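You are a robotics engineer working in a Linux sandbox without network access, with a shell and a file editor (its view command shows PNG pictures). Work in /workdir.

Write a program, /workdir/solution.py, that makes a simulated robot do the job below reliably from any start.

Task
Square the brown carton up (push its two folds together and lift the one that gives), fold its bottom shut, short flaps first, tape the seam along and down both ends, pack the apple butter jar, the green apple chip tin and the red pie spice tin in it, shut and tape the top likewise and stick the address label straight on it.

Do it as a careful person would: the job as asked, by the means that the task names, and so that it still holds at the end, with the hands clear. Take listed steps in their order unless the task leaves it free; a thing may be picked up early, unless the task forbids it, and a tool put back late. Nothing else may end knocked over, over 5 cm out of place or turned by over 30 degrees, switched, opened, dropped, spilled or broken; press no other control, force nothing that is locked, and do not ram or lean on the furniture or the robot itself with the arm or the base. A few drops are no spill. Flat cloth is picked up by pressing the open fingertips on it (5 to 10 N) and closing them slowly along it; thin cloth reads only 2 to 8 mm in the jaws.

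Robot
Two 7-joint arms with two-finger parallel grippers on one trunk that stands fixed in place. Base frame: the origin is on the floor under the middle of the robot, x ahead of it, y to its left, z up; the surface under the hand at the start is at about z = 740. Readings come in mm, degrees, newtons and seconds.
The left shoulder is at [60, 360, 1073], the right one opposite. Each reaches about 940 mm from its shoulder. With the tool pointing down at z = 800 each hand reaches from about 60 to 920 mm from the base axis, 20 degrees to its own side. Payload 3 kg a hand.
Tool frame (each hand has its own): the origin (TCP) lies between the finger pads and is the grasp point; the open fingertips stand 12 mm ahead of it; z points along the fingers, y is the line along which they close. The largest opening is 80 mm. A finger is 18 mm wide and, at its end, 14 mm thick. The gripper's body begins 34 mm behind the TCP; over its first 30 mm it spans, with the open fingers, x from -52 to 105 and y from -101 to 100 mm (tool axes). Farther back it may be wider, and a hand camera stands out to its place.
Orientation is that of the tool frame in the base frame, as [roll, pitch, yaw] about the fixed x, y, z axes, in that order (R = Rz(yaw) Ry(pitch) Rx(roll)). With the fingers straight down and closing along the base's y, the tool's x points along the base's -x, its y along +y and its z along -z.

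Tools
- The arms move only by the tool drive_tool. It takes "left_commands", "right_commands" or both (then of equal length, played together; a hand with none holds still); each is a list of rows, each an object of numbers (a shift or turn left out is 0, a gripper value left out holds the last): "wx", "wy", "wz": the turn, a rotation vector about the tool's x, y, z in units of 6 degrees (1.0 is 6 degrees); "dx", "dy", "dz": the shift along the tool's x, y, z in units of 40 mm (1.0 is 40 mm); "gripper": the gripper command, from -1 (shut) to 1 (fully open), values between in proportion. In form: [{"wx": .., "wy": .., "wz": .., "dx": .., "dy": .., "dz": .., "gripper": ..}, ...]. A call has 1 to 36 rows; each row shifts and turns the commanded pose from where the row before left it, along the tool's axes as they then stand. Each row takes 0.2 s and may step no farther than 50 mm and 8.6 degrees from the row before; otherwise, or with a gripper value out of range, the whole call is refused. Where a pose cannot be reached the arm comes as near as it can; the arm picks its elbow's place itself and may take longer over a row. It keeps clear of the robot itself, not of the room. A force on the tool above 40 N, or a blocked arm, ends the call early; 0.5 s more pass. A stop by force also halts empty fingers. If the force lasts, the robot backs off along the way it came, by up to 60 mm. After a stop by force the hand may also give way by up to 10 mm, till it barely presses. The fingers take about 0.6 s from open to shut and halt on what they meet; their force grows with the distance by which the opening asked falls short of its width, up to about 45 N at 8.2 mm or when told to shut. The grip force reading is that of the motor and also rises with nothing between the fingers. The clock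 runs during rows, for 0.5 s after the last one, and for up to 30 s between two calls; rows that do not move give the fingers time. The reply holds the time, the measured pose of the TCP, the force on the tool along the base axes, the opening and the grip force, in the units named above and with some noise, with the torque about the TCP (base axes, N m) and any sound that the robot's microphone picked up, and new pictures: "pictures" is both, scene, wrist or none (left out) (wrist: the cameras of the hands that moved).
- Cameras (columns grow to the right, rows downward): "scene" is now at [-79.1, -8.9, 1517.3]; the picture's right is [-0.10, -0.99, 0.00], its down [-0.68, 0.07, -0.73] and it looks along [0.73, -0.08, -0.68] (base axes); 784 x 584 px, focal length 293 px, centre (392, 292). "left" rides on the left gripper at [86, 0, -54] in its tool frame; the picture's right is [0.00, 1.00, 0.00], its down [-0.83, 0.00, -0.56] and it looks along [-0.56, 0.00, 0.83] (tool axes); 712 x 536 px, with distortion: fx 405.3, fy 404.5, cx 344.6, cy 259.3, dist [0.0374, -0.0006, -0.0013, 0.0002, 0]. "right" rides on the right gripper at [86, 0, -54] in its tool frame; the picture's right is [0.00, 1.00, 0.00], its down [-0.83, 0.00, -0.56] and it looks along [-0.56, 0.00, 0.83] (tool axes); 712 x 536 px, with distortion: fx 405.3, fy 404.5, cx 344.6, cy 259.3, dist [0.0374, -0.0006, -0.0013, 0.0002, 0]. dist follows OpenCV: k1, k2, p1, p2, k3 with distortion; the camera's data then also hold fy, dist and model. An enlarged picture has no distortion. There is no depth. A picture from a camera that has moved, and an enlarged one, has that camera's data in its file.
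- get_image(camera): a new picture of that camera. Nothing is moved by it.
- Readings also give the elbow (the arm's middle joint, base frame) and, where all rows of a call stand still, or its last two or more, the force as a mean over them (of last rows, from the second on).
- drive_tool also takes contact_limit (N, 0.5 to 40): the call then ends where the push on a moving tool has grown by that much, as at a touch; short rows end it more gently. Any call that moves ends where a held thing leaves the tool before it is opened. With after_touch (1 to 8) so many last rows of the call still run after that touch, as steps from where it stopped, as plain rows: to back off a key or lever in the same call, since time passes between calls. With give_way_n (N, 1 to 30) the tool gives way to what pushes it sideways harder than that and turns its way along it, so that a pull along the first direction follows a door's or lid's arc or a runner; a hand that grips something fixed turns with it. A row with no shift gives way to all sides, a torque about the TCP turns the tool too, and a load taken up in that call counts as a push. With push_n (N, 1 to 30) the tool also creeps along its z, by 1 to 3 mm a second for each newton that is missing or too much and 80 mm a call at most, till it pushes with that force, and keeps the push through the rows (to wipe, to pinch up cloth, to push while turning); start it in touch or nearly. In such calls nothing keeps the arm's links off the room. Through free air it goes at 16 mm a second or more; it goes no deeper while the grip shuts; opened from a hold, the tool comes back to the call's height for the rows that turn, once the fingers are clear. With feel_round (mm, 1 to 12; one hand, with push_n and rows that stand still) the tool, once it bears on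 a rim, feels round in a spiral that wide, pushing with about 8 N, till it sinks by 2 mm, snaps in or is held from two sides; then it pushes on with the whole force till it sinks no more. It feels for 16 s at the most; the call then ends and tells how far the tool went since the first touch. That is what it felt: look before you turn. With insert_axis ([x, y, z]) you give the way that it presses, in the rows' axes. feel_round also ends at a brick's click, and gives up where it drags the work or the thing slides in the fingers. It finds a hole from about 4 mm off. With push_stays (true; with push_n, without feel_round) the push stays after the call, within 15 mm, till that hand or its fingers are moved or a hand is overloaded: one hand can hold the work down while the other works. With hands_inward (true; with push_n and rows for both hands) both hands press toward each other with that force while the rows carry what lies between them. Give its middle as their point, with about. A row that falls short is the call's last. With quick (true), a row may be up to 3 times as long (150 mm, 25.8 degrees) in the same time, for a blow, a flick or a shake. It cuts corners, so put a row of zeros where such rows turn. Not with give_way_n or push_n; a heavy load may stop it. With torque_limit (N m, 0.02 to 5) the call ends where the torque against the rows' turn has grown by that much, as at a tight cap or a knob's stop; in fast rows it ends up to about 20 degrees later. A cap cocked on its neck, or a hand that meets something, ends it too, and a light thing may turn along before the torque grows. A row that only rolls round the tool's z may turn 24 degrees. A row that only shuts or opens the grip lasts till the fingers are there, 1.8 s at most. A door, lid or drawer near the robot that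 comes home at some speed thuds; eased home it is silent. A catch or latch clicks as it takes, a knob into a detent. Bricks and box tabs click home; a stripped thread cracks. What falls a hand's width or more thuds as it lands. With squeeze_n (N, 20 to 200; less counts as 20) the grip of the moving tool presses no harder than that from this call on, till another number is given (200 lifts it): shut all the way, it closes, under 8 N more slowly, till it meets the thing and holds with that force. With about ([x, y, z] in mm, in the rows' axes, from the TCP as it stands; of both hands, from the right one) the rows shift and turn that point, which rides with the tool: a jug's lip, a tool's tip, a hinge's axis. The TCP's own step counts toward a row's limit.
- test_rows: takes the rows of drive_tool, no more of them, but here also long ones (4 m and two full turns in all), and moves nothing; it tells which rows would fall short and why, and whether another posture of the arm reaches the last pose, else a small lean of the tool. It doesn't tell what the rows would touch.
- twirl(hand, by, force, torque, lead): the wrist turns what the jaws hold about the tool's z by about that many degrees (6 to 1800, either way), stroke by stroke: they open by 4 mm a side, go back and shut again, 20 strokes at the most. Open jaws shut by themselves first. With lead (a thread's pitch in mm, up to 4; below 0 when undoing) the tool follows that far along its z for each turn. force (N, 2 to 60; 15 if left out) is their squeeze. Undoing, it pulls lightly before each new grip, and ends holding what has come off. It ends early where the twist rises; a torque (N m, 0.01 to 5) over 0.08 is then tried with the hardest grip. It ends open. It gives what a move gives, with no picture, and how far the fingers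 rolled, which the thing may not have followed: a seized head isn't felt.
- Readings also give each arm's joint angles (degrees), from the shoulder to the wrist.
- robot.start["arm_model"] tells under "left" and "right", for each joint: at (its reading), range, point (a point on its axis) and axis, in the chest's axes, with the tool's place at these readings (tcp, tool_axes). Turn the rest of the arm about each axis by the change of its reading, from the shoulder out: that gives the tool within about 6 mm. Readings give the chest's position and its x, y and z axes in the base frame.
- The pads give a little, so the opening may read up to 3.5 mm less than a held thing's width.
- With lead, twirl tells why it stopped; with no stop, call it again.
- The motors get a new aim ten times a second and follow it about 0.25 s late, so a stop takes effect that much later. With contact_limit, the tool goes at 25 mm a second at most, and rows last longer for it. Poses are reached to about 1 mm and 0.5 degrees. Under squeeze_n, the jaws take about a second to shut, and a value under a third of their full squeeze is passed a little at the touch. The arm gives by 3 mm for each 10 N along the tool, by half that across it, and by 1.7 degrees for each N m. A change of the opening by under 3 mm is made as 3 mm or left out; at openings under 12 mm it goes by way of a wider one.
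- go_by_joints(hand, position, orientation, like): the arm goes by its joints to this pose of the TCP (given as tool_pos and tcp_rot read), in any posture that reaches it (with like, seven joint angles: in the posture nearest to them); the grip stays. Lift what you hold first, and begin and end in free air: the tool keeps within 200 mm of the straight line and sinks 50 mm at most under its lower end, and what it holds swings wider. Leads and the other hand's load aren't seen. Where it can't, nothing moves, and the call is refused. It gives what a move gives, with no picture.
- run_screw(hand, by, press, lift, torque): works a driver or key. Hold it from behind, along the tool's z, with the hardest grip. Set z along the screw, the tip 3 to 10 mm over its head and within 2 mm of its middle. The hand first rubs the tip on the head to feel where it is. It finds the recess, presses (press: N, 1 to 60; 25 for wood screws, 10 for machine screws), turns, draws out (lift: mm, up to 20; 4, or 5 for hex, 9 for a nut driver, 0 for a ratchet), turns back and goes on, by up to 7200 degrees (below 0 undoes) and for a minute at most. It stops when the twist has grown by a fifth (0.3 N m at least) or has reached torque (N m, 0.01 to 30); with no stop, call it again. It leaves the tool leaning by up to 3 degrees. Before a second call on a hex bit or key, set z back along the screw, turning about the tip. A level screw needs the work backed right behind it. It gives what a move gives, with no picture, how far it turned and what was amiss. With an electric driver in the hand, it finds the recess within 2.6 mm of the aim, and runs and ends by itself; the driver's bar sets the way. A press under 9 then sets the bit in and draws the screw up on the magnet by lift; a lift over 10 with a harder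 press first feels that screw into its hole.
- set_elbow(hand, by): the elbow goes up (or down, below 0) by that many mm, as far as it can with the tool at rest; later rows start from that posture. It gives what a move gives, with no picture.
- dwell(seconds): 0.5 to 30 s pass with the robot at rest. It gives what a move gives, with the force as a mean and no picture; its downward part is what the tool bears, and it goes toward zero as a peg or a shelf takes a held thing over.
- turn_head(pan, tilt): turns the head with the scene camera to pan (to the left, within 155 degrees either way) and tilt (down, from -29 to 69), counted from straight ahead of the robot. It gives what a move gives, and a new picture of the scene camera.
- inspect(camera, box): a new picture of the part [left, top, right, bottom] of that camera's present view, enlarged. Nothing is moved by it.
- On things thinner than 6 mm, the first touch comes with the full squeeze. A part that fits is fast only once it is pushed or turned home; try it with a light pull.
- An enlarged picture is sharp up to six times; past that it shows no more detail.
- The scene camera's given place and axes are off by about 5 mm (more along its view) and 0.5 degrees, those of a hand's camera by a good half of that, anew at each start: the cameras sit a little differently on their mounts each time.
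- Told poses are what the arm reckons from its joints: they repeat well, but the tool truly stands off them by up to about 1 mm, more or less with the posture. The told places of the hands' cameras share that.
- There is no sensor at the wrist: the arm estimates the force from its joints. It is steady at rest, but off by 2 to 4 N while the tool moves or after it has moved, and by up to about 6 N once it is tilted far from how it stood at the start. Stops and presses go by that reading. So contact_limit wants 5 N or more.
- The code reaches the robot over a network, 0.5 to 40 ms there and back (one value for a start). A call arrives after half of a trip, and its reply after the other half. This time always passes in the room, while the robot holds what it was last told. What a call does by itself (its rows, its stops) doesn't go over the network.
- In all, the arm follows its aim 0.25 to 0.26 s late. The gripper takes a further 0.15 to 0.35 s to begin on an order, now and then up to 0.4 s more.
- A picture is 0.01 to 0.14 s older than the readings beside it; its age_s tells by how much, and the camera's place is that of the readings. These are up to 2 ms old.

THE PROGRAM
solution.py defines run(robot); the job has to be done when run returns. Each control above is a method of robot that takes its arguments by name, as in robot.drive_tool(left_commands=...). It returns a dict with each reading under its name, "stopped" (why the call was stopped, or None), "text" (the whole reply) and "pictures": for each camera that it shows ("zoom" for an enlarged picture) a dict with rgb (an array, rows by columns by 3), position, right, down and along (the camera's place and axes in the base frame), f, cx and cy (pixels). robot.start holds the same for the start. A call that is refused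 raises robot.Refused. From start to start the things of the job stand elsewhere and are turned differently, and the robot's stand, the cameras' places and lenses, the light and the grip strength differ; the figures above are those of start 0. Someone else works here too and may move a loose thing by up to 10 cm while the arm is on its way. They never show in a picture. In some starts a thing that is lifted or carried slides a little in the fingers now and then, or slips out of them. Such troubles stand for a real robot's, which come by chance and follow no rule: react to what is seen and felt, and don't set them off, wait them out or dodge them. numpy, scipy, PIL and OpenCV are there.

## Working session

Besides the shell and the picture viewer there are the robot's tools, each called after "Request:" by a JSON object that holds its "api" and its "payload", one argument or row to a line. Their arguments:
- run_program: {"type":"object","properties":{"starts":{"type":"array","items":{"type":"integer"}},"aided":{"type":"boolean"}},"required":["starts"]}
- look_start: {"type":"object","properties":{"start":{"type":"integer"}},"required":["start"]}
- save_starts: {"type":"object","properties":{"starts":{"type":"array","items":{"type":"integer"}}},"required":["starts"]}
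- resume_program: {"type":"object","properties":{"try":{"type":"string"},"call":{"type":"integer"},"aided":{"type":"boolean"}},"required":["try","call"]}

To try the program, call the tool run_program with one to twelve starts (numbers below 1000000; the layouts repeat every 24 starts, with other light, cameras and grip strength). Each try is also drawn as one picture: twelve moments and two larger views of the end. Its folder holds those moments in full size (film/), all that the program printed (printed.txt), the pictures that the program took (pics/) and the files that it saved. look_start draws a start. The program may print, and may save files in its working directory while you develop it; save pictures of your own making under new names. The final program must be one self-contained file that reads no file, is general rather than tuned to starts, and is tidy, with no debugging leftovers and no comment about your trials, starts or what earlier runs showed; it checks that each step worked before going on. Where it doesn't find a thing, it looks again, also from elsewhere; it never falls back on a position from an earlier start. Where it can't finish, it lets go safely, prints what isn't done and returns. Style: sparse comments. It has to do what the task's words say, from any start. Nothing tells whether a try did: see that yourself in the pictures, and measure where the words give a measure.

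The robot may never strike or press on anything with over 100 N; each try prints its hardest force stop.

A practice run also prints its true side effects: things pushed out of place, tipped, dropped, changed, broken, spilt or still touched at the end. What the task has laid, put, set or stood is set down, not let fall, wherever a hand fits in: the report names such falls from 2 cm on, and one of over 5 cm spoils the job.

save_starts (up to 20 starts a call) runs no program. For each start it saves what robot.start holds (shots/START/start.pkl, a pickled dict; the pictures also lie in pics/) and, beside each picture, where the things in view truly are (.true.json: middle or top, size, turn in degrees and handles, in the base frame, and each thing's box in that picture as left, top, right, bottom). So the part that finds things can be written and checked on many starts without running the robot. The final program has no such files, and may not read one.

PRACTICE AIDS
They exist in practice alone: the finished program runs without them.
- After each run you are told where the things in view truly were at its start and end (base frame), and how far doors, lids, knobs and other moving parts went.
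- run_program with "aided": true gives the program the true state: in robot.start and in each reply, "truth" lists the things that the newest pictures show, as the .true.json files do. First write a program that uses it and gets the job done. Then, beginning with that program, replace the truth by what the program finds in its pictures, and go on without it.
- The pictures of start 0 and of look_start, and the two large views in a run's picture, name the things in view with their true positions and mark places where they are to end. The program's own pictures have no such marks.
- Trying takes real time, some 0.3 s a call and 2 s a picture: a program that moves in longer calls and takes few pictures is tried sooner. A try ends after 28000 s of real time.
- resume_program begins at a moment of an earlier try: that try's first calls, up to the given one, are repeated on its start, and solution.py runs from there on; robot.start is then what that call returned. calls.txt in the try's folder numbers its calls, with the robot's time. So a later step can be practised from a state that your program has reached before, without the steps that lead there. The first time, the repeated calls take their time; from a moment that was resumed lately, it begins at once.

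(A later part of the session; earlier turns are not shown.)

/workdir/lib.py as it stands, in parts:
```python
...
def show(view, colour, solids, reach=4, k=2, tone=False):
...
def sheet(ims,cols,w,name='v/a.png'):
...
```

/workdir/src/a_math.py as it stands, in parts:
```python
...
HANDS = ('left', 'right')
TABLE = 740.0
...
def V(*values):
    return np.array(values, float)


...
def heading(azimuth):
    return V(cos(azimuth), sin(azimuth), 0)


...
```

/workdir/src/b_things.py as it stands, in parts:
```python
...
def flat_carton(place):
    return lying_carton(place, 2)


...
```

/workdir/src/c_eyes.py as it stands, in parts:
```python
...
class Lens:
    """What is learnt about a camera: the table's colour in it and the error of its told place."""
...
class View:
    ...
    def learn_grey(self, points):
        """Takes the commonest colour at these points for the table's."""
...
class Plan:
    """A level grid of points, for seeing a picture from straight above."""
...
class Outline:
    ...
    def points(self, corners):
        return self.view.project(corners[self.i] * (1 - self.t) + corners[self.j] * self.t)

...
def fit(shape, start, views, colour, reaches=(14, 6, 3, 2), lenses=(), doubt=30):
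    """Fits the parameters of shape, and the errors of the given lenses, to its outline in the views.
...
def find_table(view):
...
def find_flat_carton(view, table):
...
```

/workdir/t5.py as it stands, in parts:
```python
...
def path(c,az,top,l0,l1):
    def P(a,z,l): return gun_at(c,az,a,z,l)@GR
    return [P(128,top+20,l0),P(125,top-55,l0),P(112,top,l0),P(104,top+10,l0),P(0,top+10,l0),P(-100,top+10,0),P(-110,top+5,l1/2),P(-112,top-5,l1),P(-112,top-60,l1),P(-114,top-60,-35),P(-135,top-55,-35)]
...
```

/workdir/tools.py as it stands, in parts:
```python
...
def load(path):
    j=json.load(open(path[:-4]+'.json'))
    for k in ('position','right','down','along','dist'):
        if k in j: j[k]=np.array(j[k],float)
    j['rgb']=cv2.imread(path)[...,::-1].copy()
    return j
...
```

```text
truly, parts that move: brown carton back bottom flap turns from 90 (shut) to 0 (open) degrees: 0 at the start, 0 to 0 on the way, 0 at the end; brown carton back wall turns from 90 (shut) to 0 (open) degrees: 178 at the start, 178 to 178 on the way, 178 at the end; brown carton front bottom flap turns from 90 (shut) to 0 (open) degrees: 0 at the start, 0 to 0 on the way, 0 at the end; brown carton left bottom flap turns from 90 (shut) to 0 (open) degrees: 0 at the start, 0 to 0 on the way, 0 at the end; brown carton back top flap turns from 90 (shut) to 0 (open) degrees: 0 at the start, 0 to 0 on the way, 0 at the end; brown carton left wall turns from 90 (shut) to 0 (open) degrees: 2 at the start, 2 to 2 on the way, 2 at the end; brown carton left top flap turns from 90 (shut) to 0 (open) degrees: 0 at the start, 0 to 0 on the way, 0 at the end; brown carton front top flap turns from 90 (shut) to 0 (open) degrees: 0 at the start, 0 to 0 on the way, 0 at the end
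[ -4.3 -24.8  -8.4 147.1  -4.1  57.5  -9.8] [  0.6 -25.1 -13.  147.1  -6.5  57.6  -7.7]
516 608 [ 795.43562001 -400.29167882   -1.65525122] [ 682.60716113 -263.07436716   13.03168355] [array([598.3372422 , 230.37763115]), array([740.30040064, 245.2922773 ]), array([648.26778366, 336.6312993 ])]

start 3: the program ran to its end; ended at 30 s after 21 calls; force stops 0; side effects: none; picture: runs/040_start3/film.png
truly, at the start (base frame, mm): brown carton middle [680.0, 110.0, 742.0], turned -90.0 degrees; apple butter jar middle [656.0, 328.0, 773.0], turned -22.0 degrees; brown carton inside top [635.0, 110.0, 813.0], turned -90.0 degrees; green apple chip tin middle [789.0, 412.0, 775.0], turned -95.0 degrees; red pie spice tin middle [800.0, 318.0, 767.0], turned -48.0 degrees; address label middle [600.0, -240.0, 815.0], turned -90.0 degrees; label feeder middle [626.0, -240.0, 777.0], turned -90.0 degrees; brown carton right bottom flap middle [598.0, -60.0, 744.0], turned to -0.0 degrees (shut 90.0, open 0.0); brown carton back bottom flap middle [594.0, -30.0, 751.0], turned to 0.0 degrees (shut 90.0, open 0.0); brown carton right wall middle [680.0, -60.0, 744.0], turned to 2.0 degrees (shut 90.0, open 0.0); brown carton back wall middle [680.0, -30.0, 751.0], turned to 178.0 degrees (shut 90.0, open 0.0); brown carton right top flap middle [762.0, -60.0, 744.0], turned to -0.0 degrees (shut 90.0, open 0.0); brown carton back top flap middle [766.0, -30.0, 751.0], turned to 0.0 degrees (shut 90.0, open 0.0); red tape gun middle [729.0, -376.0, 769.0], turned 10.0 degrees; brown carton front bottom flap middle [594.0, 110.0, 742.0], turned to 0.0 degrees (shut 90.0, open 0.0); brown carton left bottom flap middle [598.0, 140.0, 748.0], turned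 to 0.0 degrees (shut 90.0, open 0.0)
truly, at the end (base frame, mm): apple butter jar middle [656.0, 328.0, 773.0], turned -22.0 degrees; brown carton inside top [635.0, 110.0, 813.0], turned -90.0 degrees; green apple chip tin middle [789.0, 412.0, 775.0], turned -95.0 degrees; red pie spice tin middle [800.0, 318.0, 767.0], turned -48.0 degrees; address label middle [600.0, -240.0, 815.0], turned -90.0 degrees; label feeder middle [626.0, -240.0, 777.0], turned -90.0 degrees; brown carton right bottom flap middle [598.0, -60.0, 744.0], turned to -0.0 degrees (shut 90.0, open 0.0); brown carton back bottom flap middle [594.0, -30.0, 751.0], turned to 0.0 degrees (shut 90.0, open 0.0); red tape gun middle [729.0, -376.0, 769.0], turned 10.0 degrees; brown carton left top flap middle [762.0, 140.0, 748.0], turned to 0.0 degrees (shut 90.0, open 0.0); brown carton right wall middle [680.0, -60.0, 744.0], turned to 2.0 degrees (shut 90.0, open 0.0); brown carton left wall middle [680.0, 140.0, 748.0], turned to 2.0 degrees (shut 90.0, open 0.0); brown carton back wall middle [680.0, -30.0, 751.0], turned to 178.0 degrees (shut 90.0, open 0.0); brown carton front top flap middle [766.0, 110.0, 742.0], turned to 0.0 degrees (shut 90.0, open 0.0); brown carton left bottom flap middle [598.0, 140.0, 748.0], turned to 0.0 degrees (shut 90.0, open 0.0); brown carton right top flap middle [762.0, -60.0, 744.0], turned to -0.0 degrees (shut 90.0, open 0.0)
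truly, parts that move: brown carton right bottom flap turns from 90 (shut) to 0 (open) degrees: -0 at the start, -0 to -0 on the way, -0 at the end; brown carton back bottom flap turns from 90 (shut) to 0 (open) degrees: 0 at the start, 0 to 0 on the way, 0 at the end; brown carton right wall turns from 90 (shut) to 0 (open) degrees: 2 at the start, 2 to 2 on the way, 2 at the end; brown carton back wall turns from 90 (shut) to 0 (open) degrees: 178 at the start, 178 to 178 on the way, 178 at the end; brown carton right top flap turns from 90 (shut) to 0 (open) degrees: -0 at the start, -0 to -0 on the way, -0 at the end; brown carton back top flap turns from 90 (shut) to 0 (open) degrees: 0 at the start, 0 to 0 on the way, 0 at the end; brown carton front bottom flap turns from 90 (shut) to 0 (open) degrees: 0 at the start, 0 to 0 on the way, 0 at the end; brown carton left bottom flap turns from 90 (shut) to 0 (open) degrees: 0 at the start, 0 to 0 on the way, 0 at the end
[ -7.2 -24.6  -5.6 147.2  -2.8  57.3 -10.8] [  0.  -25.  -12.4 147.1  -6.1  57.4  -8. ]
488 640 [ 710.44621453 -376.29802215   10.36298451] [ 5.82836892e+02 -2.43373977e+02 -5.57112344e-02] [array([640.19313293, 320.36295234]), array([778.85055081, 309.08166867]), array([770.92641104, 402.84866899])]

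start 4: the program ran to its end; ended at 31 s after 21 calls; force stops 0; side effects: none; picture: runs/040_start4/film.png
truly, at the start (base frame, mm): brown carton middle [699.0, -10.0, 742.0], turned -98.0 degrees; apple butter jar middle [664.0, 163.0, 773.0], turned 157.0 degrees; brown carton inside top [655.0, -3.0, 813.0], turned -98.0 degrees; green apple chip tin middle [726.0, 317.0, 775.0], turned 114.0 degrees; red pie spice tin middle [747.0, 179.0, 767.0], turned -142.0 degrees; address label middle [646.0, -312.0, 815.0], turned -94.0 degrees; brown carton back bottom flap middle [594.0, -136.0, 751.0], turned to 0.0 degrees (shut 90.0, open 0.0); brown carton back wall middle [680.0, -148.0, 751.0], turned to 178.0 degrees (shut 90.0, open 0.0); brown carton front bottom flap middle [614.0, 2.0, 742.0], turned to 0.0 degrees (shut 90.0, open 0.0); label feeder middle [672.0, -314.0, 777.0], turned -94.0 degrees; brown carton left bottom flap middle [622.0, 32.0, 748.0], turned to 0.0 degrees (shut 90.0, open 0.0); brown carton back top flap middle [765.0, -160.0, 751.0], turned to 0.0 degrees (shut 90.0, open 0.0); brown carton left wall middle [703.0, 20.0, 748.0], turned to 2.0 degrees (shut 90.0, open 0.0); brown carton front top flap middle [785.0, -21.0, 742.0], turned to 0.0 degrees (shut 90.0, open 0.0); brown carton left top flap middle [785.0, 9.0, 748.0], turned to 0.0 degrees (shut 90.0, open 0.0)
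truly, at the end (base frame, mm): brown carton middle [699.0, -10.0, 742.0], turned -98.0 degrees; apple butter jar middle [664.0, 163.0, 773.0], turned 157.0 degrees; brown carton inside top [655.0, -3.0, 813.0], turned -98.0 degrees; green apple chip tin middle [726.0, 317.0, 775.0], turned 114.0 degrees; red pie spice tin middle [747.0, 179.0, 767.0], turned -142.0 degrees; address label middle [646.0, -312.0, 815.0], turned -94.0 degrees; label feeder middle [672.0, -314.0, 777.0], turned -94.0 degrees; brown carton right bottom flap middle [594.0, -167.0, 744.0], turned to -0.0 degrees (shut 90.0, open 0.0); brown carton right wall middle [676.0, -178.0, 744.0], turned to 2.0 degrees (shut 90.0, open 0.0); brown carton back bottom flap middle [594.0, -136.0, 751.0], turned to 0.0 degrees (shut 90.0, open 0.0); brown carton back wall middle [680.0, -148.0, 751.0], turned to 178.0 degrees (shut 90.0, open 0.0); brown carton back top flap middle [765.0, -160.0, 751.0], turned to 0.0 degrees (shut 90.0, open 0.0); brown carton left bottom flap middle [622.0, 32.0, 748.0], turned to 0.0 degrees (shut 90.0, open 0.0); brown carton left wall middle [703.0, 20.0, 748.0], turned to 2.0 degrees (shut 90.0, open 0.0); brown carton left top flap middle [785.0, 9.0, 748.0], turned to 0.0 degrees (shut 90.0, open 0.0); red tape gun middle [829.0, -489.0, 769.0], turned 13.0 degrees
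truly, parts that move: brown carton back bottom flap turns from 90 (shut) to 0 (open) degrees: 0 at the start, 0 to 0 on the way, 0 at the end; brown carton back wall turns from 90 (shut) to 0 (open) degrees: 178 at the start, 178 to 178 on the way, 178 at the end; brown carton front bottom flap turns from 90 (shut) to 0 (open) degrees: 0 at the start, 0 to 0 on the way, 0 at the end; brown carton left bottom flap turns from 90 (shut) to 0 (open) degrees: 0 at the start, 0 to 0 on the way, 0 at the end; brown carton back top flap turns from 90 (shut) to 0 (open) degrees: 0 at the start, 0 to 0 on the way, 0 at the end; brown carton left wall turns from 90 (shut) to 0 (open) degrees: 2 at the start, 2 to 2 on the way, 2 at the end; brown carton front top flap turns from 90 (shut) to 0 (open) degrees: 0 at the start, 0 to 0 on the way, 0 at the end; brown carton left top flap turns from 90 (shut) to 0 (open) degrees: 0 at the start, 0 to 0 on the way, 0 at the end
[ -3.8 -24.7  -8.8 147.1  -4.3  57.5  -9.4] [  3.8 -25.5 -16.  147.1  -8.   57.9  -6.5]
548 548 [ 813.59627634 -481.40683675   12.76798756] [ 633.83170004 -307.77022679   -4.38686189] [array([653.88039676, 162.5536063 ]), array([734.11220144, 177.75234532]), array([716.47842999, 315.16088829])]

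start 5: the program ran to its end; ended at 28 s after 20 calls; force stops 0; side effects: none; picture: runs/040_start5/film.png
truly, at the start (base frame, mm): apple butter jar middle [683.0, 303.0, 773.0], turned 45.0 degrees; brown carton inside top [772.0, 41.0, 813.0], turned 172.0 degrees; green apple chip tin middle [787.0, 392.0, 775.0], turned -169.0 degrees; red pie spice tin middle [829.0, 176.0, 767.0], turned 45.0 degrees; address label middle [600.0, -240.0, 815.0], turned -90.0 degrees; brown carton back top flap middle [616.0, -70.0, 751.0], turned to 0.0 degrees (shut 90.0, open 0.0); label feeder middle [626.0, -240.0, 777.0], turned -90.0 degrees; brown carton right top flap middle [586.0, -62.0, 744.0], turned to -0.0 degrees (shut 90.0, open 0.0); brown carton back bottom flap middle [639.0, 101.0, 751.0], turned to 0.0 degrees (shut 90.0, open 0.0); brown carton right bottom flap middle [608.0, 101.0, 744.0], turned to -0.0 degrees (shut 90.0, open 0.0); brown carton back wall middle [627.0, 15.0, 751.0], turned to 178.0 degrees (shut 90.0, open 0.0); brown carton right wall middle [597.0, 19.0, 744.0], turned to 2.0 degrees (shut 90.0, open 0.0); brown carton front top flap middle [754.0, -89.0, 742.0], turned to 0.0 degrees (shut 90.0, open 0.0); brown carton front bottom flap middle [777.0, 82.0, 742.0], turned to 0.0 degrees (shut 90.0, open 0.0); brown carton left top flap middle [785.0, -89.0, 748.0], turned to 0.0 degrees (shut 90.0, open 0.0); brown carton left bottom flap middle [807.0, 74.0, 748.0], turned to 0.0 degrees (shut 90.0, open 0.0)
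truly, at the end (base frame, mm): apple butter jar middle [683.0, 303.0, 773.0], turned 45.0 degrees; brown carton inside top [772.0, 41.0, 813.0], turned 172.0 degrees; green apple chip tin middle [787.0, 392.0, 775.0], turned -169.0 degrees; red pie spice tin middle [829.0, 176.0, 767.0], turned 45.0 degrees; address label middle [600.0, -240.0, 815.0], turned -90.0 degrees; label feeder middle [626.0, -240.0, 777.0], turned -90.0 degrees; brown carton back top flap middle [616.0, -70.0, 751.0], turned to 0.0 degrees (shut 90.0, open 0.0); brown carton right top flap middle [586.0, -62.0, 744.0], turned to -0.0 degrees (shut 90.0, open 0.0); red tape gun middle [729.0, -376.0, 769.0], turned 10.0 degrees; brown carton front top flap middle [754.0, -89.0, 742.0], turned to 0.0 degrees (shut 90.0, open 0.0); brown carton back wall middle [627.0, 15.0, 751.0], turned to 178.0 degrees (shut 90.0, open 0.0); brown carton left top flap middle [785.0, -89.0, 748.0], turned to 0.0 degrees (shut 90.0, open 0.0); brown carton right wall middle [597.0, 19.0, 744.0], turned to 2.0 degrees (shut 90.0, open 0.0); brown carton front bottom flap middle [777.0, 82.0, 742.0], turned to 0.0 degrees (shut 90.0, open 0.0); brown carton back bottom flap middle [639.0, 101.0, 751.0], turned to 0.0 degrees (shut 90.0, open 0.0); brown carton left bottom flap middle [807.0, 74.0, 748.0], turned to 0.0 degrees (shut 90.0, open 0.0)
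truly, parts that move: brown carton back top flap turns from 90 (shut) to 0 (open) degrees: 0 at the start, 0 to 0 on the way, 0 at the end; brown carton right top flap turns from 90 (shut) to 0 (open) degrees: -0 at the start, -0 to -0 on the way, -0 at the end; brown carton back bottom flap turns from 90 (shut) to 0 (open) degrees: 0 at the start, 0 to 0 on the way, 0 at the end; brown carton right bottom flap turns from 90 (shut) to 0 (open) degrees: -0 at the start, -0 to -0 on the way, -0 at the end; brown carton back wall turns from 90 (shut) to 0 (open) degrees: 178 at the start, 178 to 178 on the way, 178 at the end; brown carton right wall turns from 90 (shut) to 0 (open) degrees: 2 at the start, 2 to 2 on the way, 2 at the end; brown carton front top flap turns from 90 (shut) to 0 (open) degrees: 0 at the start, 0 to 0 on the way, 0 at the end; brown carton front bottom flap turns from 90 (shut) to 0 (open) degrees: 0 at the start, 0 to 0 on the way, 0 at the end
[ -3.2 -24.9  -9.4 147.   -4.6  57.7  -9.3] [  4.6 -25.5 -16.8 147.   -8.4  57.8  -6.1]
508 660 [ 731.59199644 -367.86410536   10.92188017] [ 6.00117585e+02 -2.34064021e+02 -1.62585623e-01] [array([686.60713581, 312.12011064]), array([831.86487443, 183.81519019]), array([793.10044702, 402.36934963])]

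start 6: the program ran to its end; ended at 30 s after 21 calls; force stops 0; side effects: none; picture: runs/040_start6/film.png
truly, at the start (base frame, mm): brown carton middle [648.0, 80.0, 742.0], turned -72.0 degrees; apple butter jar middle [591.0, 297.0, 773.0], turned 178.0 degrees; brown carton inside top [606.0, 66.0, 813.0], turned -72.0 degrees; green apple chip tin middle [807.0, 351.0, 775.0], turned -105.0 degrees; red pie spice tin middle [728.0, 383.0, 767.0], turned 83.0 degrees; address label middle [542.0, -258.0, 815.0], turned -107.0 degrees; label feeder middle [566.0, -266.0, 777.0], turned -107.0 degrees; brown carton back bottom flap middle [609.0, -80.0, 751.0], turned to 0.0 degrees (shut 90.0, open 0.0); brown carton back wall middle [691.0, -53.0, 751.0], turned to 178.0 degrees (shut 90.0, open 0.0); brown carton back top flap middle [774.0, -26.0, 751.0], turned to 0.0 degrees (shut 90.0, open 0.0); brown carton front bottom flap middle [566.0, 53.0, 742.0], turned to 0.0 degrees (shut 90.0, open 0.0); red tape gun middle [722.0, -434.0, 769.0], turned -12.0 degrees; brown carton left wall middle [639.0, 109.0, 748.0], turned to 2.0 degrees (shut 90.0, open 0.0); brown carton left bottom flap middle [560.0, 83.0, 748.0], turned to 0.0 degrees (shut 90.0, open 0.0); brown carton front top flap middle [730.0, 107.0, 742.0], turned to 0.0 degrees (shut 90.0, open 0.0); brown carton left top flap middle [717.0, 134.0, 748.0], turned to 0.0 degrees (shut 90.0, open 0.0)
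truly, at the end (base frame, mm): apple butter jar middle [591.0, 297.0, 773.0], turned 178.0 degrees; brown carton inside top [606.0, 66.0, 813.0], turned -72.0 degrees; green apple chip tin middle [807.0, 351.0, 775.0], turned -105.0 degrees; red pie spice tin middle [728.0, 383.0, 767.0], turned 83.0 degrees; address label middle [542.0, -258.0, 815.0], turned -107.0 degrees; label feeder middle [566.0, -266.0, 777.0], turned -107.0 degrees; brown carton left top flap middle [717.0, 134.0, 748.0], turned to 0.0 degrees (shut 90.0, open 0.0); brown carton right bottom flap middle [623.0, -107.0, 744.0], turned to -0.0 degrees (shut 90.0, open 0.0); brown carton back bottom flap middle [609.0, -80.0, 751.0], turned to 0.0 degrees (shut 90.0, open 0.0); brown carton front top flap middle [730.0, 107.0, 742.0], turned to 0.0 degrees (shut 90.0, open 0.0); brown carton left wall middle [639.0, 109.0, 748.0], turned to 2.0 degrees (shut 90.0, open 0.0); brown carton back wall middle [691.0, -53.0, 751.0], turned to 178.0 degrees (shut 90.0, open 0.0); red tape gun middle [722.0, -434.0, 769.0], turned -12.0 degrees; brown carton front bottom flap middle [566.0, 53.0, 742.0], turned to 0.0 degrees (shut 90.0, open 0.0); brown carton left bottom flap middle [560.0, 83.0, 748.0], turned to 0.0 degrees (shut 90.0, open 0.0); brown carton back top flap middle [774.0, -26.0, 751.0], turned to 0.0 degrees (shut 90.0, open 0.0)
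truly, parts that move: brown carton back bottom flap turns from 90 (shut) to 0 (open) degrees: 0 at the start, 0 to 0 on the way, 0 at the end; brown carton back wall turns from 90 (shut) to 0 (open) degrees: 178 at the start, 178 to 178 on the way, 178 at the end; brown carton back top flap turns from 90 (shut) to 0 (open) degrees: 0 at the start, 0 to 0 on the way, 0 at the end; brown carton front bottom flap turns from 90 (shut) to 0 (open) degrees: 0 at the start, 0 to 0 on the way, 0 at the end; brown carton left wall turns from 90 (shut) to 0 (open) degrees: 2 at the start, 2 to 2 on the way, 2 at the end; brown carton left bottom flap turns from 90 (shut) to 0 (open) degrees: 0 at the start, 0 to 0 on the way, 0 at the end; brown carton front top flap turns from 90 (shut) to 0 (open) degrees: 0 at the start, 0 to 0 on the way, 0 at the end; brown carton left top flap turns from 90 (shut) to 0 (open) degrees: 0 at the start, 0 to 0 on the way, 0 at the end
[ -6.5 -24.5  -6.3 147.1  -3.1  57.3 -10.5] [ -2.6 -24.8  -9.9 147.1  -4.9  57.5  -9. ]
456 596 [ 722.64789276 -426.48881354  -11.2243578 ] [ 540.38942401 -253.45962574  -17.36825853] [array([589.57401106, 297.33483799]), array([723.46459517, 382.6956388 ]), array([804.30356678, 351.6079746 ])]

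start 7: the program ran to its end; ended at 30 s after 21 calls; force stops 0; side effects: none; picture: runs/040_start7/film.png
truly, at the start (base frame, mm): brown carton middle [697.0, 163.0, 742.0], turned -79.0 degrees; apple butter jar middle [721.0, 322.0, 773.0], turned -121.0 degrees; brown carton inside top [653.0, 155.0, 813.0], turned -79.0 degrees; green apple chip tin middle [851.0, 395.0, 775.0], turned -155.0 degrees; red pie spice tin middle [554.0, 312.0, 767.0], turned -173.0 degrees; address label middle [579.0, -167.0, 815.0], turned -86.0 degrees; brown carton left bottom flap middle [611.0, 178.0, 748.0], turned to 0.0 degrees (shut 90.0, open 0.0); brown carton left wall middle [692.0, 193.0, 748.0], turned to 2.0 degrees (shut 90.0, open 0.0); brown carton front bottom flap middle [612.0, 148.0, 742.0], turned to 0.0 degrees (shut 90.0, open 0.0); label feeder middle [605.0, -166.0, 777.0], turned -86.0 degrees; brown carton left top flap middle [773.0, 208.0, 748.0], turned to 0.0 degrees (shut 90.0, open 0.0); brown carton back bottom flap middle [638.0, 10.0, 751.0], turned to 0.0 degrees (shut 90.0, open 0.0); brown carton right bottom flap middle [647.0, -19.0, 744.0], turned to -0.0 degrees (shut 90.0, open 0.0); brown carton front top flap middle [782.0, 179.0, 742.0], turned to 0.0 degrees (shut 90.0, open 0.0)
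truly, at the end (base frame, mm): brown carton middle [697.0, 163.0, 742.0], turned -79.0 degrees; apple butter jar middle [721.0, 322.0, 773.0], turned -121.0 degrees; brown carton inside top [653.0, 155.0, 813.0], turned -79.0 degrees; green apple chip tin middle [851.0, 395.0, 775.0], turned -155.0 degrees; red pie spice tin middle [554.0, 312.0, 767.0], turned -173.0 degrees; address label middle [579.0, -167.0, 815.0], turned -86.0 degrees; label feeder middle [605.0, -166.0, 777.0], turned -86.0 degrees; brown carton left top flap middle [773.0, 208.0, 748.0], turned to 0.0 degrees (shut 90.0, open 0.0); brown carton front top flap middle [782.0, 179.0, 742.0], turned to 0.0 degrees (shut 90.0, open 0.0); brown carton left wall middle [692.0, 193.0, 748.0], turned to 2.0 degrees (shut 90.0, open 0.0); brown carton right bottom flap middle [647.0, -19.0, 744.0], turned to -0.0 degrees (shut 90.0, open 0.0); brown carton back bottom flap middle [638.0, 10.0, 751.0], turned to 0.0 degrees (shut 90.0, open 0.0); brown carton left bottom flap middle [611.0, 178.0, 748.0], turned to 0.0 degrees (shut 90.0, open 0.0); brown carton right wall middle [729.0, -4.0, 744.0], turned to 2.0 degrees (shut 90.0, open 0.0); brown carton back wall middle [723.0, 26.0, 751.0], turned to 178.0 degrees (shut 90.0, open 0.0); brown carton front bottom flap middle [612.0, 148.0, 742.0], turned to 0.0 degrees (shut 90.0, open 0.0)
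truly, parts that move: brown carton left bottom flap turns from 90 (shut) to 0 (open) degrees: 0 at the start, 0 to 0 on the way, 0 at the end; brown carton left wall turns from 90 (shut) to 0 (open) degrees: 2 at the start, 2 to 2 on the way, 2 at the end; brown carton front bottom flap turns from 90 (shut) to 0 (open) degrees: 0 at the start, 0 to 0 on the way, 0 at the end; brown carton left top flap turns from 90 (shut) to 0 (open) degrees: 0 at the start, 0 to 0 on the way, 0 at the end; brown carton back bottom flap turns from 90 (shut) to 0 (open) degrees: 0 at the start, 0 to 0 on the way, 0 at the end; brown carton right bottom flap turns from 90 (shut) to 0 (open) degrees: -0 at the start, -0 to -0 on the way, -0 at the end; brown carton front top flap turns from 90 (shut) to 0 (open) degrees: 0 at the start, 0 to 0 on the way, 0 at the end; brown carton back wall turns from 90 (shut) to 0 (open) degrees: 178 at the start, 178 to 178 on the way, 178 at the end
[ -8.5 -24.5  -4.3 147.   -2.3  57.4 -11.3] [ 11.3 -26.6 -23.3 147.1 -11.9  58.2  -3.3]
492 684 [ 7.73328191e+02 -3.35504375e+02 -5.82106450e-01] [ 567.82298307 -166.3751851     4.05321656] [array([698.29671822, 314.20229323]), array([536.32672612, 305.8768899 ]), array([825.39494785, 388.21734296])]

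start 8: the program crashed; ended at 29 s after 17 calls; force stops 0; side effects: none; picture: runs/040_start8/film.png
truly, at the start (base frame, mm): brown carton middle [676.0, 35.0, 742.0], turned -95.0 degrees; apple butter jar middle [713.0, 202.0, 773.0], turned -156.0 degrees; brown carton inside top [631.0, 38.0, 813.0], turned -95.0 degrees; green apple chip tin middle [920.0, 117.0, 775.0], turned 140.0 degrees; red pie spice tin middle [721.0, 314.0, 767.0], turned 102.0 degrees; address label middle [704.0, -290.0, 815.0], turned -91.0 degrees; brown carton right bottom flap middle [579.0, -128.0, 744.0], turned to -0.0 degrees (shut 90.0, open 0.0); brown carton back bottom flap middle [578.0, -97.0, 751.0], turned to 0.0 degrees (shut 90.0, open 0.0); brown carton back wall middle [664.0, -105.0, 751.0], turned to 178.0 degrees (shut 90.0, open 0.0); label feeder middle [730.0, -290.0, 777.0], turned -91.0 degrees; brown carton left bottom flap middle [596.0, 72.0, 748.0], turned to 0.0 degrees (shut 90.0, open 0.0); brown carton left wall middle [678.0, 65.0, 748.0], turned to 2.0 degrees (shut 90.0, open 0.0); brown carton back top flap middle [750.0, -112.0, 751.0], turned to 0.0 degrees (shut 90.0, open 0.0); brown carton front bottom flap middle [590.0, 42.0, 742.0], turned to 0.0 degrees (shut 90.0, open 0.0); brown carton left top flap middle [760.0, 57.0, 748.0], turned to 0.0 degrees (shut 90.0, open 0.0); brown carton front top flap middle [762.0, 27.0, 742.0], turned to 0.0 degrees (shut 90.0, open 0.0)
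truly, at the end (base frame, mm): brown carton middle [676.0, 35.0, 742.0], turned -95.0 degrees; apple butter jar middle [713.0, 202.0, 773.0], turned -156.0 degrees; brown carton inside top [631.0, 38.0, 813.0], turned -95.0 degrees; green apple chip tin middle [920.0, 117.0, 775.0], turned 140.0 degrees; address label middle [704.0, -290.0, 815.0], turned -91.0 degrees; brown carton left top flap middle [760.0, 57.0, 748.0], turned to 0.0 degrees (shut 90.0, open 0.0); brown carton front top flap middle [762.0, 27.0, 742.0], turned to 0.0 degrees (shut 90.0, open 0.0); red tape gun middle [904.0, -459.0, 769.0], turned -5.0 degrees; label feeder middle [730.0, -290.0, 777.0], turned -91.0 degrees; brown carton left wall middle [678.0, 65.0, 748.0], turned to 2.0 degrees (shut 90.0, open 0.0); brown carton left bottom flap middle [596.0, 72.0, 748.0], turned to 0.0 degrees (shut 90.0, open 0.0); brown carton front bottom flap middle [590.0, 42.0, 742.0], turned to 0.0 degrees (shut 90.0, open 0.0); brown carton back top flap middle [750.0, -112.0, 751.0], turned to 0.0 degrees (shut 90.0, open 0.0); leaflet middle [1131.0, 7.0, 873.0], turned -91.0 degrees; brown carton back wall middle [664.0, -105.0, 751.0], turned to 178.0 degrees (shut 90.0, open 0.0); brown carton back bottom flap middle [578.0, -97.0, 751.0], turned to 0.0 degrees (shut 90.0, open 0.0)
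truly, parts that move: brown carton right bottom flap turns from 90 (shut) to 0 (open) degrees: -0 at the start, -0 to -0 on the way, -0 at the end; brown carton back bottom flap turns from 90 (shut) to 0 (open) degrees: 0 at the start, 0 to 0 on the way, 0 at the end; brown carton back wall turns from 90 (shut) to 0 (open) degrees: 178 at the start, 178 to 178 on the way, 178 at the end; brown carton left bottom flap turns from 90 (shut) to 0 (open) degrees: 0 at the start, 0 to 0 on the way, 0 at the end; brown carton left wall turns from 90 (shut) to 0 (open) degrees: 2 at the start, 2 to 2 on the way, 2 at the end; brown carton back top flap turns from 90 (shut) to 0 (open) degrees: 0 at the start, 0 to 0 on the way, 0 at the end; brown carton front bottom flap turns from 90 (shut) to 0 (open) degrees: 0 at the start, 0 to 0 on the way, 0 at the end; brown carton left top flap turns from 90 (shut) to 0 (open) degrees: 0 at the start, 0 to 0 on the way, 0 at the end
[ -4.2 -24.8  -8.4 147.2  -4.2  57.5  -9.7] [ -0.4 -25.  -12.1 147.2  -6.   57.4  -8. ]
552 548 [ 900.08720694 -454.33069074   -4.9228124 ] [ 699.38413666 -288.24797731   -1.20751774] [array([711.74909838, 201.54941204]), array([718.37462991, 312.67844247]), array([916.88197678, 116.00721597])]
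Traceback (most recent call last):
  File "solution.py", line 694, in run
    arms.move(camera_over(gs[2], 210, 110), camera_over(level(g) - 40 * heading(g[2]), 260, 130, g[2] + 180), wait=2)
    ~~~~~~~~~^^^^^^^^^^^^^^^^^^^^^^^^^^^^^^^^^^^^^^^^^^^^^^^^^^^^^^^^^^^^^^^^^^^^^^^^^^^^^^^^^^^^^^^^^^^^^^^^^^^^^^^^
  File "solution.py", line 590, in move
    raise Trouble(reply['stopped'] or 'a pose was out of reach')
<run_path>.Trouble: a pose was out of reach

start 9: the program ran to its end; ended at 29 s after 21 calls; force stops 0; side effects: none; picture: runs/040_start9/film.png
truly, at the start (base frame, mm): brown carton middle [608.0, 5.0, 742.0], turned -96.0 degrees; apple butter jar middle [306.0, -37.0, 773.0], turned 36.0 degrees; brown carton inside top [564.0, 9.0, 813.0], turned -96.0 degrees; green apple chip tin middle [480.0, 324.0, 775.0], turned -75.0 degrees; red pie spice tin middle [359.0, 152.0, 767.0], turned -9.0 degrees; address label middle [331.0, -328.0, 815.0], turned -113.0 degrees; brown carton back bottom flap middle [508.0, -126.0, 751.0], turned to 0.0 degrees (shut 90.0, open 0.0); label feeder middle [355.0, -338.0, 777.0], turned -113.0 degrees; brown carton back wall middle [594.0, -134.0, 751.0], turned to 178.0 degrees (shut 90.0, open 0.0); brown carton back top flap middle [680.0, -143.0, 751.0], turned to 0.0 degrees (shut 90.0, open 0.0); brown carton left bottom flap middle [529.0, 43.0, 748.0], turned to 0.0 degrees (shut 90.0, open 0.0); brown carton left wall middle [611.0, 35.0, 748.0], turned to 2.0 degrees (shut 90.0, open 0.0); brown carton front bottom flap middle [522.0, 14.0, 742.0], turned to 0.0 degrees (shut 90.0, open 0.0); brown carton left top flap middle [693.0, 26.0, 748.0], turned to 0.0 degrees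 (shut 90.0, open 0.0); brown carton front top flap middle [694.0, -4.0, 742.0], turned to 0.0 degrees (shut 90.0, open 0.0); red tape gun middle [539.0, -530.0, 769.0], turned 4.0 degrees
truly, at the end (base frame, mm): brown carton middle [608.0, 5.0, 742.0], turned -96.0 degrees; apple butter jar middle [306.0, -37.0, 773.0], turned 36.0 degrees; brown carton inside top [564.0, 9.0, 813.0], turned -96.0 degrees; green apple chip tin middle [480.0, 324.0, 775.0], turned -75.0 degrees; red pie spice tin middle [359.0, 152.0, 767.0], turned -9.0 degrees; address label middle [331.0, -328.0, 815.0], turned -113.0 degrees; label feeder middle [355.0, -338.0, 777.0], turned -113.0 degrees; brown carton left bottom flap middle [529.0, 43.0, 748.0], turned to 0.0 degrees (shut 90.0, open 0.0); brown carton right bottom flap middle [509.0, -156.0, 744.0], turned to -0.0 degrees (shut 90.0, open 0.0); brown carton back bottom flap middle [508.0, -126.0, 751.0], turned to 0.0 degrees (shut 90.0, open 0.0); brown carton front bottom flap middle [522.0, 14.0, 742.0], turned to 0.0 degrees (shut 90.0, open 0.0); brown carton left wall middle [611.0, 35.0, 748.0], turned to 2.0 degrees (shut 90.0, open 0.0); red tape gun middle [539.0, -530.0, 769.0], turned 4.0 degrees; brown carton right wall middle [591.0, -165.0, 744.0], turned to 2.0 degrees (shut 90.0, open 0.0); brown carton back wall middle [594.0, -134.0, 751.0], turned to 178.0 degrees (shut 90.0, open 0.0); brown carton left top flap middle [693.0, 26.0, 748.0], turned to 0.0 degrees (shut 90.0, open 0.0)
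truly, parts that move: brown carton back bottom flap turns from 90 (shut) to 0 (open) degrees: 0 at the start, 0 to 0 on the way, 0 at the end; brown carton back wall turns from 90 (shut) to 0 (open) degrees: 178 at the start, 178 to 178 on the way, 178 at the end; brown carton back top flap turns from 90 (shut) to 0 (open) degrees: 0 at the start, 0 to 0 on the way, 0 at the end; brown carton left bottom flap turns from 90 (shut) to 0 (open) degrees: 0 at the start, 0 to 0 on the way, 0 at the end; brown carton left wall turns from 90 (shut) to 0 (open) degrees: 2 at the start, 2 to 2 on the way, 2 at the end; brown carton front bottom flap turns from 90 (shut) to 0 (open) degrees: 0 at the start, 0 to 0 on the way, 0 at the end; brown carton left top flap turns from 90 (shut) to 0 (open) degrees: 0 at the start, 0 to 0 on the way, 0 at the end; brown carton front top flap turns from 90 (shut) to 0 (open) degrees: 0 at the start, 0 to 0 on the way, 0 at the end
[ -4.2 -24.7  -8.5 147.1  -4.2  57.4  -9.7] [ -3.3 -24.7  -9.3 147.   -4.5  57.6  -9.3]
252 504 [ 540.10560762 -530.63746084    4.47168686] [ 327.05620776 -328.64754371  -23.06255535] [array([302.21594193, -35.5751391 ]), array([354.45835807, 155.13940184]), array([477.93462897, 329.17437302])]

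start 10: the program ran to its end; ended at 22 s after 15 calls; force stops 0; side effects: none; picture: runs/040_start10/film.png
truly, at the start (base frame, mm): brown carton middle [628.0, 76.0, 742.0], turned -72.0 degrees; apple butter jar middle [694.0, 417.0, 773.0], turned -8.0 degrees; brown carton inside top [586.0, 63.0, 813.0], turned -72.0 degrees; green apple chip tin middle [684.0, 279.0, 775.0], turned 80.0 degrees; red pie spice tin middle [550.0, 255.0, 767.0], turned -96.0 degrees; address label middle [689.0, -266.0, 815.0], turned -108.0 degrees; brown carton back bottom flap middle [589.0, -83.0, 751.0], turned to 0.0 degrees (shut 90.0, open 0.0); brown carton back wall middle [671.0, -57.0, 751.0], turned to 178.0 degrees (shut 90.0, open 0.0); label feeder middle [713.0, -274.0, 777.0], turned -108.0 degrees; brown carton front bottom flap middle [546.0, 50.0, 742.0], turned to 0.0 degrees (shut 90.0, open 0.0); brown carton left bottom flap middle [540.0, 80.0, 748.0], turned to 0.0 degrees (shut 90.0, open 0.0); brown carton back top flap middle [753.0, -30.0, 751.0], turned to 0.0 degrees (shut 90.0, open 0.0); brown carton left wall middle [619.0, 105.0, 748.0], turned to 2.0 degrees (shut 90.0, open 0.0); brown carton left top flap middle [697.0, 130.0, 748.0], turned to 0.0 degrees (shut 90.0, open 0.0); brown carton front top flap middle [710.0, 103.0, 742.0], turned to 0.0 degrees (shut 90.0, open 0.0)
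truly, at the end (base frame, mm): brown carton middle [628.0, 76.0, 742.0], turned -72.0 degrees; apple butter jar middle [694.0, 417.0, 773.0], turned -8.0 degrees; brown carton inside top [586.0, 63.0, 813.0], turned -72.0 degrees; green apple chip tin middle [684.0, 279.0, 775.0], turned 80.0 degrees; red pie spice tin middle [550.0, 255.0, 767.0], turned -96.0 degrees; address label middle [689.0, -266.0, 815.0], turned -108.0 degrees; red tape gun middle [719.0, -474.0, 769.0], turned 21.0 degrees; label feeder middle [713.0, -274.0, 777.0], turned -108.0 degrees
truly, parts that move: brown carton back bottom flap turns from 90 (shut) to 0 (open) degrees: 0 at the start, 0 to 0 on the way, 0 at the end; brown carton back wall turns from 90 (shut) to 0 (open) degrees: 178 at the start, 178 to 178 on the way, 178 at the end; brown carton front bottom flap turns from 90 (shut) to 0 (open) degrees: 0 at the start, 0 to 0 on the way, 0 at the end; brown carton left bottom flap turns from 90 (shut) to 0 (open) degrees: 0 at the start, 0 to 0 on the way, 0 at the end; brown carton back top flap turns from 90 (shut) to 0 (open) degrees: 0 at the start, 0 to 0 on the way, 0 at the end; brown carton left wall turns from 90 (shut) to 0 (open) degrees: 2 at the start, 2 to 2 on the way, 2 at the end; brown carton left top flap turns from 90 (shut) to 0 (open) degrees: 0 at the start, 0 to 0 on the way, 0 at the end; brown carton front top flap turns from 90 (shut) to 0 (open) degrees: 0 at the start, 0 to 0 on the way, 0 at the end
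[ -4.5 -24.8  -8.2 147.1  -4.1  57.6  -9.8] [  2.8 -25.4 -15.1 147.1  -7.5  57.7  -6.8]
512 604 [ 737.06355231 -481.48642038   22.18404738] None [array([703.6611002 , 424.65608536]), array([555.68051583, 257.3622456 ]), array([694.64023478, 283.62901835])]

start 11: the program ran to its end; ended at 28 s after 20 calls; force stops 0; side effects: none; picture: runs/040_start11/film.png
truly, at the start (base frame, mm): brown carton middle [587.0, 50.0, 742.0], turned -84.0 degrees; apple butter jar middle [793.0, 208.0, 773.0], turned 122.0 degrees; brown carton inside top [543.0, 45.0, 813.0], turned -84.0 degrees; green apple chip tin middle [754.0, 305.0, 775.0], turned 105.0 degrees; red pie spice tin middle [669.0, 246.0, 767.0], turned -88.0 degrees; address label middle [593.0, -270.0, 815.0], turned -93.0 degrees; label feeder middle [619.0, -271.0, 777.0], turned -93.0 degrees; brown carton right top flap middle [687.0, -111.0, 744.0], turned to -0.0 degrees (shut 90.0, open 0.0); brown carton right wall middle [605.0, -120.0, 744.0], turned to 2.0 degrees (shut 90.0, open 0.0); brown carton back wall middle [602.0, -89.0, 751.0], turned to 178.0 degrees (shut 90.0, open 0.0); brown carton back top flap middle [687.0, -81.0, 751.0], turned to 0.0 degrees (shut 90.0, open 0.0); brown carton left bottom flap middle [502.0, 71.0, 748.0], turned to 0.0 degrees (shut 90.0, open 0.0); brown carton left wall middle [584.0, 80.0, 748.0], turned to 2.0 degrees (shut 90.0, open 0.0); brown carton back bottom flap middle [516.0, -98.0, 751.0], turned to 0.0 degrees (shut 90.0, open 0.0); red tape gun middle [724.0, -464.0, 769.0], turned 13.0 degrees; brown carton left top flap middle [666.0, 88.0, 748.0], turned to 0.0 degrees (shut 90.0, open 0.0)
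truly, at the end (base frame, mm): apple butter jar middle [793.0, 208.0, 773.0], turned 122.0 degrees; brown carton inside top [543.0, 45.0, 813.0], turned -84.0 degrees; green apple chip tin middle [754.0, 305.0, 775.0], turned 105.0 degrees; red pie spice tin middle [669.0, 246.0, 767.0], turned -88.0 degrees; address label middle [593.0, -270.0, 815.0], turned -93.0 degrees; label feeder middle [619.0, -271.0, 777.0], turned -93.0 degrees; brown carton right bottom flap middle [523.0, -128.0, 744.0], turned to -0.0 degrees (shut 90.0, open 0.0); brown carton right wall middle [605.0, -120.0, 744.0], turned to 2.0 degrees (shut 90.0, open 0.0); brown carton left top flap middle [666.0, 88.0, 748.0], turned to 0.0 degrees (shut 90.0, open 0.0); brown carton back bottom flap middle [516.0, -98.0, 751.0], turned to 0.0 degrees (shut 90.0, open 0.0); brown carton back wall middle [602.0, -89.0, 751.0], turned to 178.0 degrees (shut 90.0, open 0.0); brown carton right top flap middle [687.0, -111.0, 744.0], turned to -0.0 degrees (shut 90.0, open 0.0); brown carton front top flap middle [673.0, 59.0, 742.0], turned to 0.0 degrees (shut 90.0, open 0.0); brown carton left wall middle [584.0, 80.0, 748.0], turned to 2.0 degrees (shut 90.0, open 0.0); brown carton back top flap middle [687.0, -81.0, 751.0], turned to 0.0 degrees (shut 90.0, open 0.0); red tape gun middle [724.0, -464.0, 769.0], turned 13.0 degrees
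truly, parts that move: brown carton right top flap turns from 90 (shut) to 0 (open) degrees: -0 at the start, -0 to -0 on the way, -0 at the end; brown carton right wall turns from 90 (shut) to 0 (open) degrees: 2 at the start, 2 to 2 on the way, 2 at the end; brown carton back wall turns from 90 (shut) to 0 (open) degrees: 178 at the start, 178 to 178 on the way, 178 at the end; brown carton back top flap turns from 90 (shut) to 0 (open) degrees: 0 at the start, 0 to 0 on the way, 0 at the end; brown carton left bottom flap turns from 90 (shut) to 0 (open) degrees: 0 at the start, 0 to 0 on the way, 0 at the end; brown carton left wall turns from 90 (shut) to 0 (open) degrees: 2 at the start, 2 to 2 on the way, 2 at the end; brown carton back bottom flap turns from 90 (shut) to 0 (open) degrees: 0 at the start, 0 to 0 on the way, 0 at the end; brown carton left top flap turns from 90 (shut) to 0 (open) degrees: 0 at the start, 0 to 0 on the way, 0 at the end
[ -5.1 -24.8  -7.6 147.1  -3.7  57.5 -10. ] [ -4.5 -24.8  -8.1 147.2  -4.   57.4  -9.7]
452 596 [ 719.2935509  -462.49918935   13.71730125] [ 588.22446746 -270.79657664   -3.09226834] [array([790.26768915, 205.74013125]), array([665.68801175, 244.28218577]), array([753.60042899, 302.90781719])]
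```

```bash
cd /workdir; ls runs/040_start0 runs/040_start0/pics; cat runs/040_start0/calls.txt; cat t8.py | head -50; ls shots/0 shots/0/pics; cat runs/040_start0/pics/*zoom*.json | head -30
```

```text
runs/040_start0:
calls.txt
film
film.png
pics
printed.txt
solution.py

runs/040_start0/pics:
000_left.json
000_left.png
000_right.json
000_right.png
000_scene.json
000_scene.png
002_scene.json
002_scene.png
003_zoom.json
003_zoom.png
005_left.json
005_left.png
008_left.json
008_left.png
012_right.json
012_right.png
014_right.json
014_right.png
017_zoom.json
017_zoom.png
018_zoom.json
018_zoom.png
020_left.json
020_left.png
021_right.json
021_right.png
024_right.json
024_right.png
1 2.2 s drive_tool
2 3.3 s turn_head
3 3.7 s inspect
4 7.5 s drive_tool
5 7.5 s get_image
6 10.5 s drive_tool
7 10.5 s get_image
8 13.7 s drive_tool
9 16.6 s drive_tool
10 16.7 s get_image
11 19.6 s drive_tool
12 19.7 s get_image
13 22.5 s drive_tool
14 22.5 s inspect
15 22.6 s inspect
16 26.6 s drive_tool
17 26.6 s get_image
18 26.7 s get_image
19 28.4 s drive_tool
20 28.5 s get_image
from lib import *
ims=[]
for i in (0,1,2,4,5,9):
    d=f'runs/036_start{i}/pics/'
    T={t['name']:t for t in json.load(open(f'shots/{i}/pics/000_scene.true.json'))['things']}
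    L=Lens(5,.5); v=View(tools.load(d+'002_scene.png'),L)
    tb=find_table(v); z=View(tools.load(sorted(glob.glob(d+'*zoom.png'))[1]),L)
    c=find_flat_carton(v,tb); c2=find_flat_carton(z,tb)
    print(i,tb.front,tb.left,tb.leaflet is not None and tb.leaflet[:,0].min(),c,c2,T.get('brown carton',{}).get('yaw'),L.grey)
    ims.append(draw(z,flat_carton(c2 if c2 is not None else c))[150:500,250:750])
tools.save('v/a.png',cv2.resize(np.vstack([np.hstack(ims[:3]),np.hstack(ims[3:])]),None,fx=1.3,fy=1.3))
shots/0:
pics
start.pkl

shots/0/pics:
000_left.json
000_left.png
000_left.true.json
000_right.json
000_right.png
000_right.true.json
000_scene.json
000_scene.png
000_scene.true.json
{"position": [-80.1, -0.2, 1514.5], "right": [-0.0014, -1.0, 0.0], "down": [-0.7071, 0.001, -0.7071], "along": [0.7071, -0.001, -0.7071], "f": 1688.8, "cx": 221.8, "cy": 188.9, "age_s": 0.025}{"position": [-80.2, 0.0, 1514.5], "right": [-0.0015, -1.0, 0.0001], "down": [-0.7071, 0.001, -0.7071], "along": [0.7071, -0.0011, -0.7071], "f": 1120.7, "cx": 605.5, "cy": 300.0, "age_s": 0.039}{"position": [-80.1, -0.1, 1514.5], "right": [-0.0015, -1.0, 0.0], "down": [-0.7071, 0.001, -0.7071], "along": [0.7071, -0.0011, -0.7071], "f": 921.6, "cx": 1.3, "cy": 298.9, "age_s": 0.042}
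```

```bash
cd /workdir; cat >> lib.py <<'EOF'
def true_things(i):
    T={}
    for f in glob.glob(f'/workdir/shots/{i%24}/pics/*.true.json'):
        for t in json.load(open(f))['things']: T[t['name']]=t
    return T
def true_flat(i):
    T=true_things(i)
    if 'brown carton' in T: c=T['brown carton']; return V(*(V(*c['centre'])+70*heading(c['yaw']))[:2],c['yaw'])
    c=T['brown carton inside']; y=c['yaw']; p=V(*c.get('centre',c.get('top')))+45*heading(y+90)+70*heading(y); return V(p[0],p[1],y)
def pics(d,kind): return [tools.load(f) for f in sorted(glob.glob(f'/workdir/{d}/pics/*_{kind}.png')) if not os.path.basename(f).startswith('000')]
EOF
cat > t9.py <<'EOF'
from lib import *
ims=[]
for i in map(int,sys.argv[1:]):
    d=sorted(glob.glob(f'runs/04*_start{i}'))[-1]
    T=true_things(i); L={'scene': Lens(6, 0.6), 'left': Lens(3, 0.35), 'right': Lens(3, 0.35)}
    wide=View(pics(d,'scene')[0],L['scene']); tb=find_table(wide); place=find_flat_carton(wide,tb)
    zs=[View(p,L['scene']) for p in pics(d,'zoom')]
    W={h:[View(p,L[h]) for p in pics(d,h)] for h in HANDS}
    around = Plan((tb.front + 10, place[0] + 200), (place[1] - 350, place[1] + 350), TABLE, 8).points.reshape(-1,3)
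    for h in HANDS: W[h][0].learn_grey(around)
    views=[zs[0]]+W['left'][:2]+W['right'][:2]
    tr=true_flat(i)
    print(i,tb.front,tb.left,None if tb.leaflet is None else tb.leaflet[:,0].min(),'true',tr,'wide',place-tr)
    fs=[fit(flat_carton,place,[v],'card',reaches=(25,14,6,3,2)) for v in views]
    print('   single',*[f'{p-tr} {s:.2f}' for p,s in fs])
    for v,(p,s) in zip(views,fs): ims.append(show(v,'card',flat_carton(p),k=1))
sheet(ims,5,380)
EOF
python3 t9.py 0 1 2 3 4 5 6 7 8 9 10 11; python3 t9.py 0 3 5 7 >/dev/null
```

```text
0 488 504 904.0 true [ 652.1 -102.7  -85. ] wide [-17.4  10.4 181.9]
   single [-19.5   9.9 182.1] 0.61 [ -3.4  -3.9 181.4] 0.59 [ -1.8   4.3 180.4] 0.56 [  0.1  -5.6 181.3] 0.59 [  7.3  -3.3 181.8] 0.65
1 556 500 None true [ 730. -110.  -90.] wide [ -0.5   2.2 181.4]
   single [ -2.5   4.1 182.4] 0.66 [ -1.7  -1.6 180.5] 0.76 [  0.6   3.2 179.4] 0.51 [  4.7  -4.  180.8] 0.64 [ -0.2   4.1 180.1] 0.58
2 516 608 916.0 true [687.6 -12.4 -65. ] wide [ 12.6  10.3 182. ]
   single [ 10.2  10.3 182.6] 0.68 [ -0.8  -1.8 180.1] 0.86 [ -3.4   0.7 179.7] 0.73 [  2.8   0.  180.3] 0.85 [ -1.5   1.  180.2] 0.69
3 488 640 972.0 true [680.  40. -90.] wide [-16.6  -4.5 359.8]
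   single [-16.9  -5.4 359.5] 0.69 [  1.5  -0.6 359.8] 0.98 [ -0.3   1.  359.5] 0.93 [ -2.   2. 360.] 0.96 [ -4.1  -3.5 359.9] 0.99
4 548 548 968.0 true [689.3 -79.3 -98. ] wide [ -9.3   2.2 359.3]
   single [-10.6   1.9 359.4] 0.71 [  1.3   0.2 360.3] 0.90 [  0.4   0.4 360.3] 0.93 [ -3.3   1.1 360.3] 1.00 [ -1.3  -3.7 360.4] 0.99
5 508 660 1000.0 true [696.4   6.2 172. ] wide [2.3 8.8 0.5]
   single [-0.8  6.9  0.3] 0.62 [-6.  -0.6  0.1] 1.00 [-3.4  3.7  0. ] 1.00 [0.4 4.9 0.4] 0.99 [-5.5  0.5  0.3] 0.99
6 456 596 916.0 true [669.6  13.4 -72. ] wide [  0.1   3.5 359.9]
   single [ -1.7   2.8 360.1] 0.98 [ -1.4  -1.5 360.1] 1.00 [ -1.6   0.1 360.1] 0.99 [ -4.1   1.1 360.1] 0.99 [ -1.1  -5.2 360.2] 0.99
7 492 684 912.0 true [710.4  94.3 -79. ] wide [-16.7  -1.6 359.9]
   single [-15.6  -1.9 359.7] 0.58 [ -1.    3.6 359.3] 0.83 [  1.9   4.2 359.5] 0.94 [ -1.   -0.6 359.4] 0.57 [ -0.5  -0.2 359.7] 0.60
8 552 548 1048.0 true [669.9 -34.7 -95. ] wide [ -0.3   0.2 181.6]
   single [ -2.4  -0.3 182.6] 0.59 [ -4.7  -3.9 180.5] 0.71 [ -2.6   4.8 179.4] 0.57 [ -2.5  -4.  180.4] 0.68 [  2.9  -3.6 179.5] 0.61
9 252 504 752.0 true [600.7 -64.6 -96. ] wide [  1.7   2.2 182.3]
   single [ -1.1   3.  182.7] 0.51 [  0.   -4.6 181. ] 0.71 [ -1.3   0.4 179.6] 0.58 [  3.5  -2.9 181.2] 0.71 [  2.5   3.8 179.9] 0.63
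10 512 604 None true [649.6   9.4 -72. ] wide [ 10.8   1.4 359.2]
   single [  6.1   1.7 360. ] 0.57 [ -0.4  -0.  359.8] 1.00 [ -0.7  -0.7 359.9] 1.00 [  1.2  -3.4 359.7] 0.57 [  2.1  -1.1 360.7] 0.62
11 452 596 888.0 true [594.3 -19.6 -84. ] wide [ -1.6  -1.8 181.7]
   single [ -4.9  -1.1 181.2] 0.60 [  2.1  -0.4 180.5] 0.67 [  2.1  -0.2 179.7] 0.57 [ -1.4  -1.2 180.8] 0.74 [ -0.   -1.  180.6] 0.63
```

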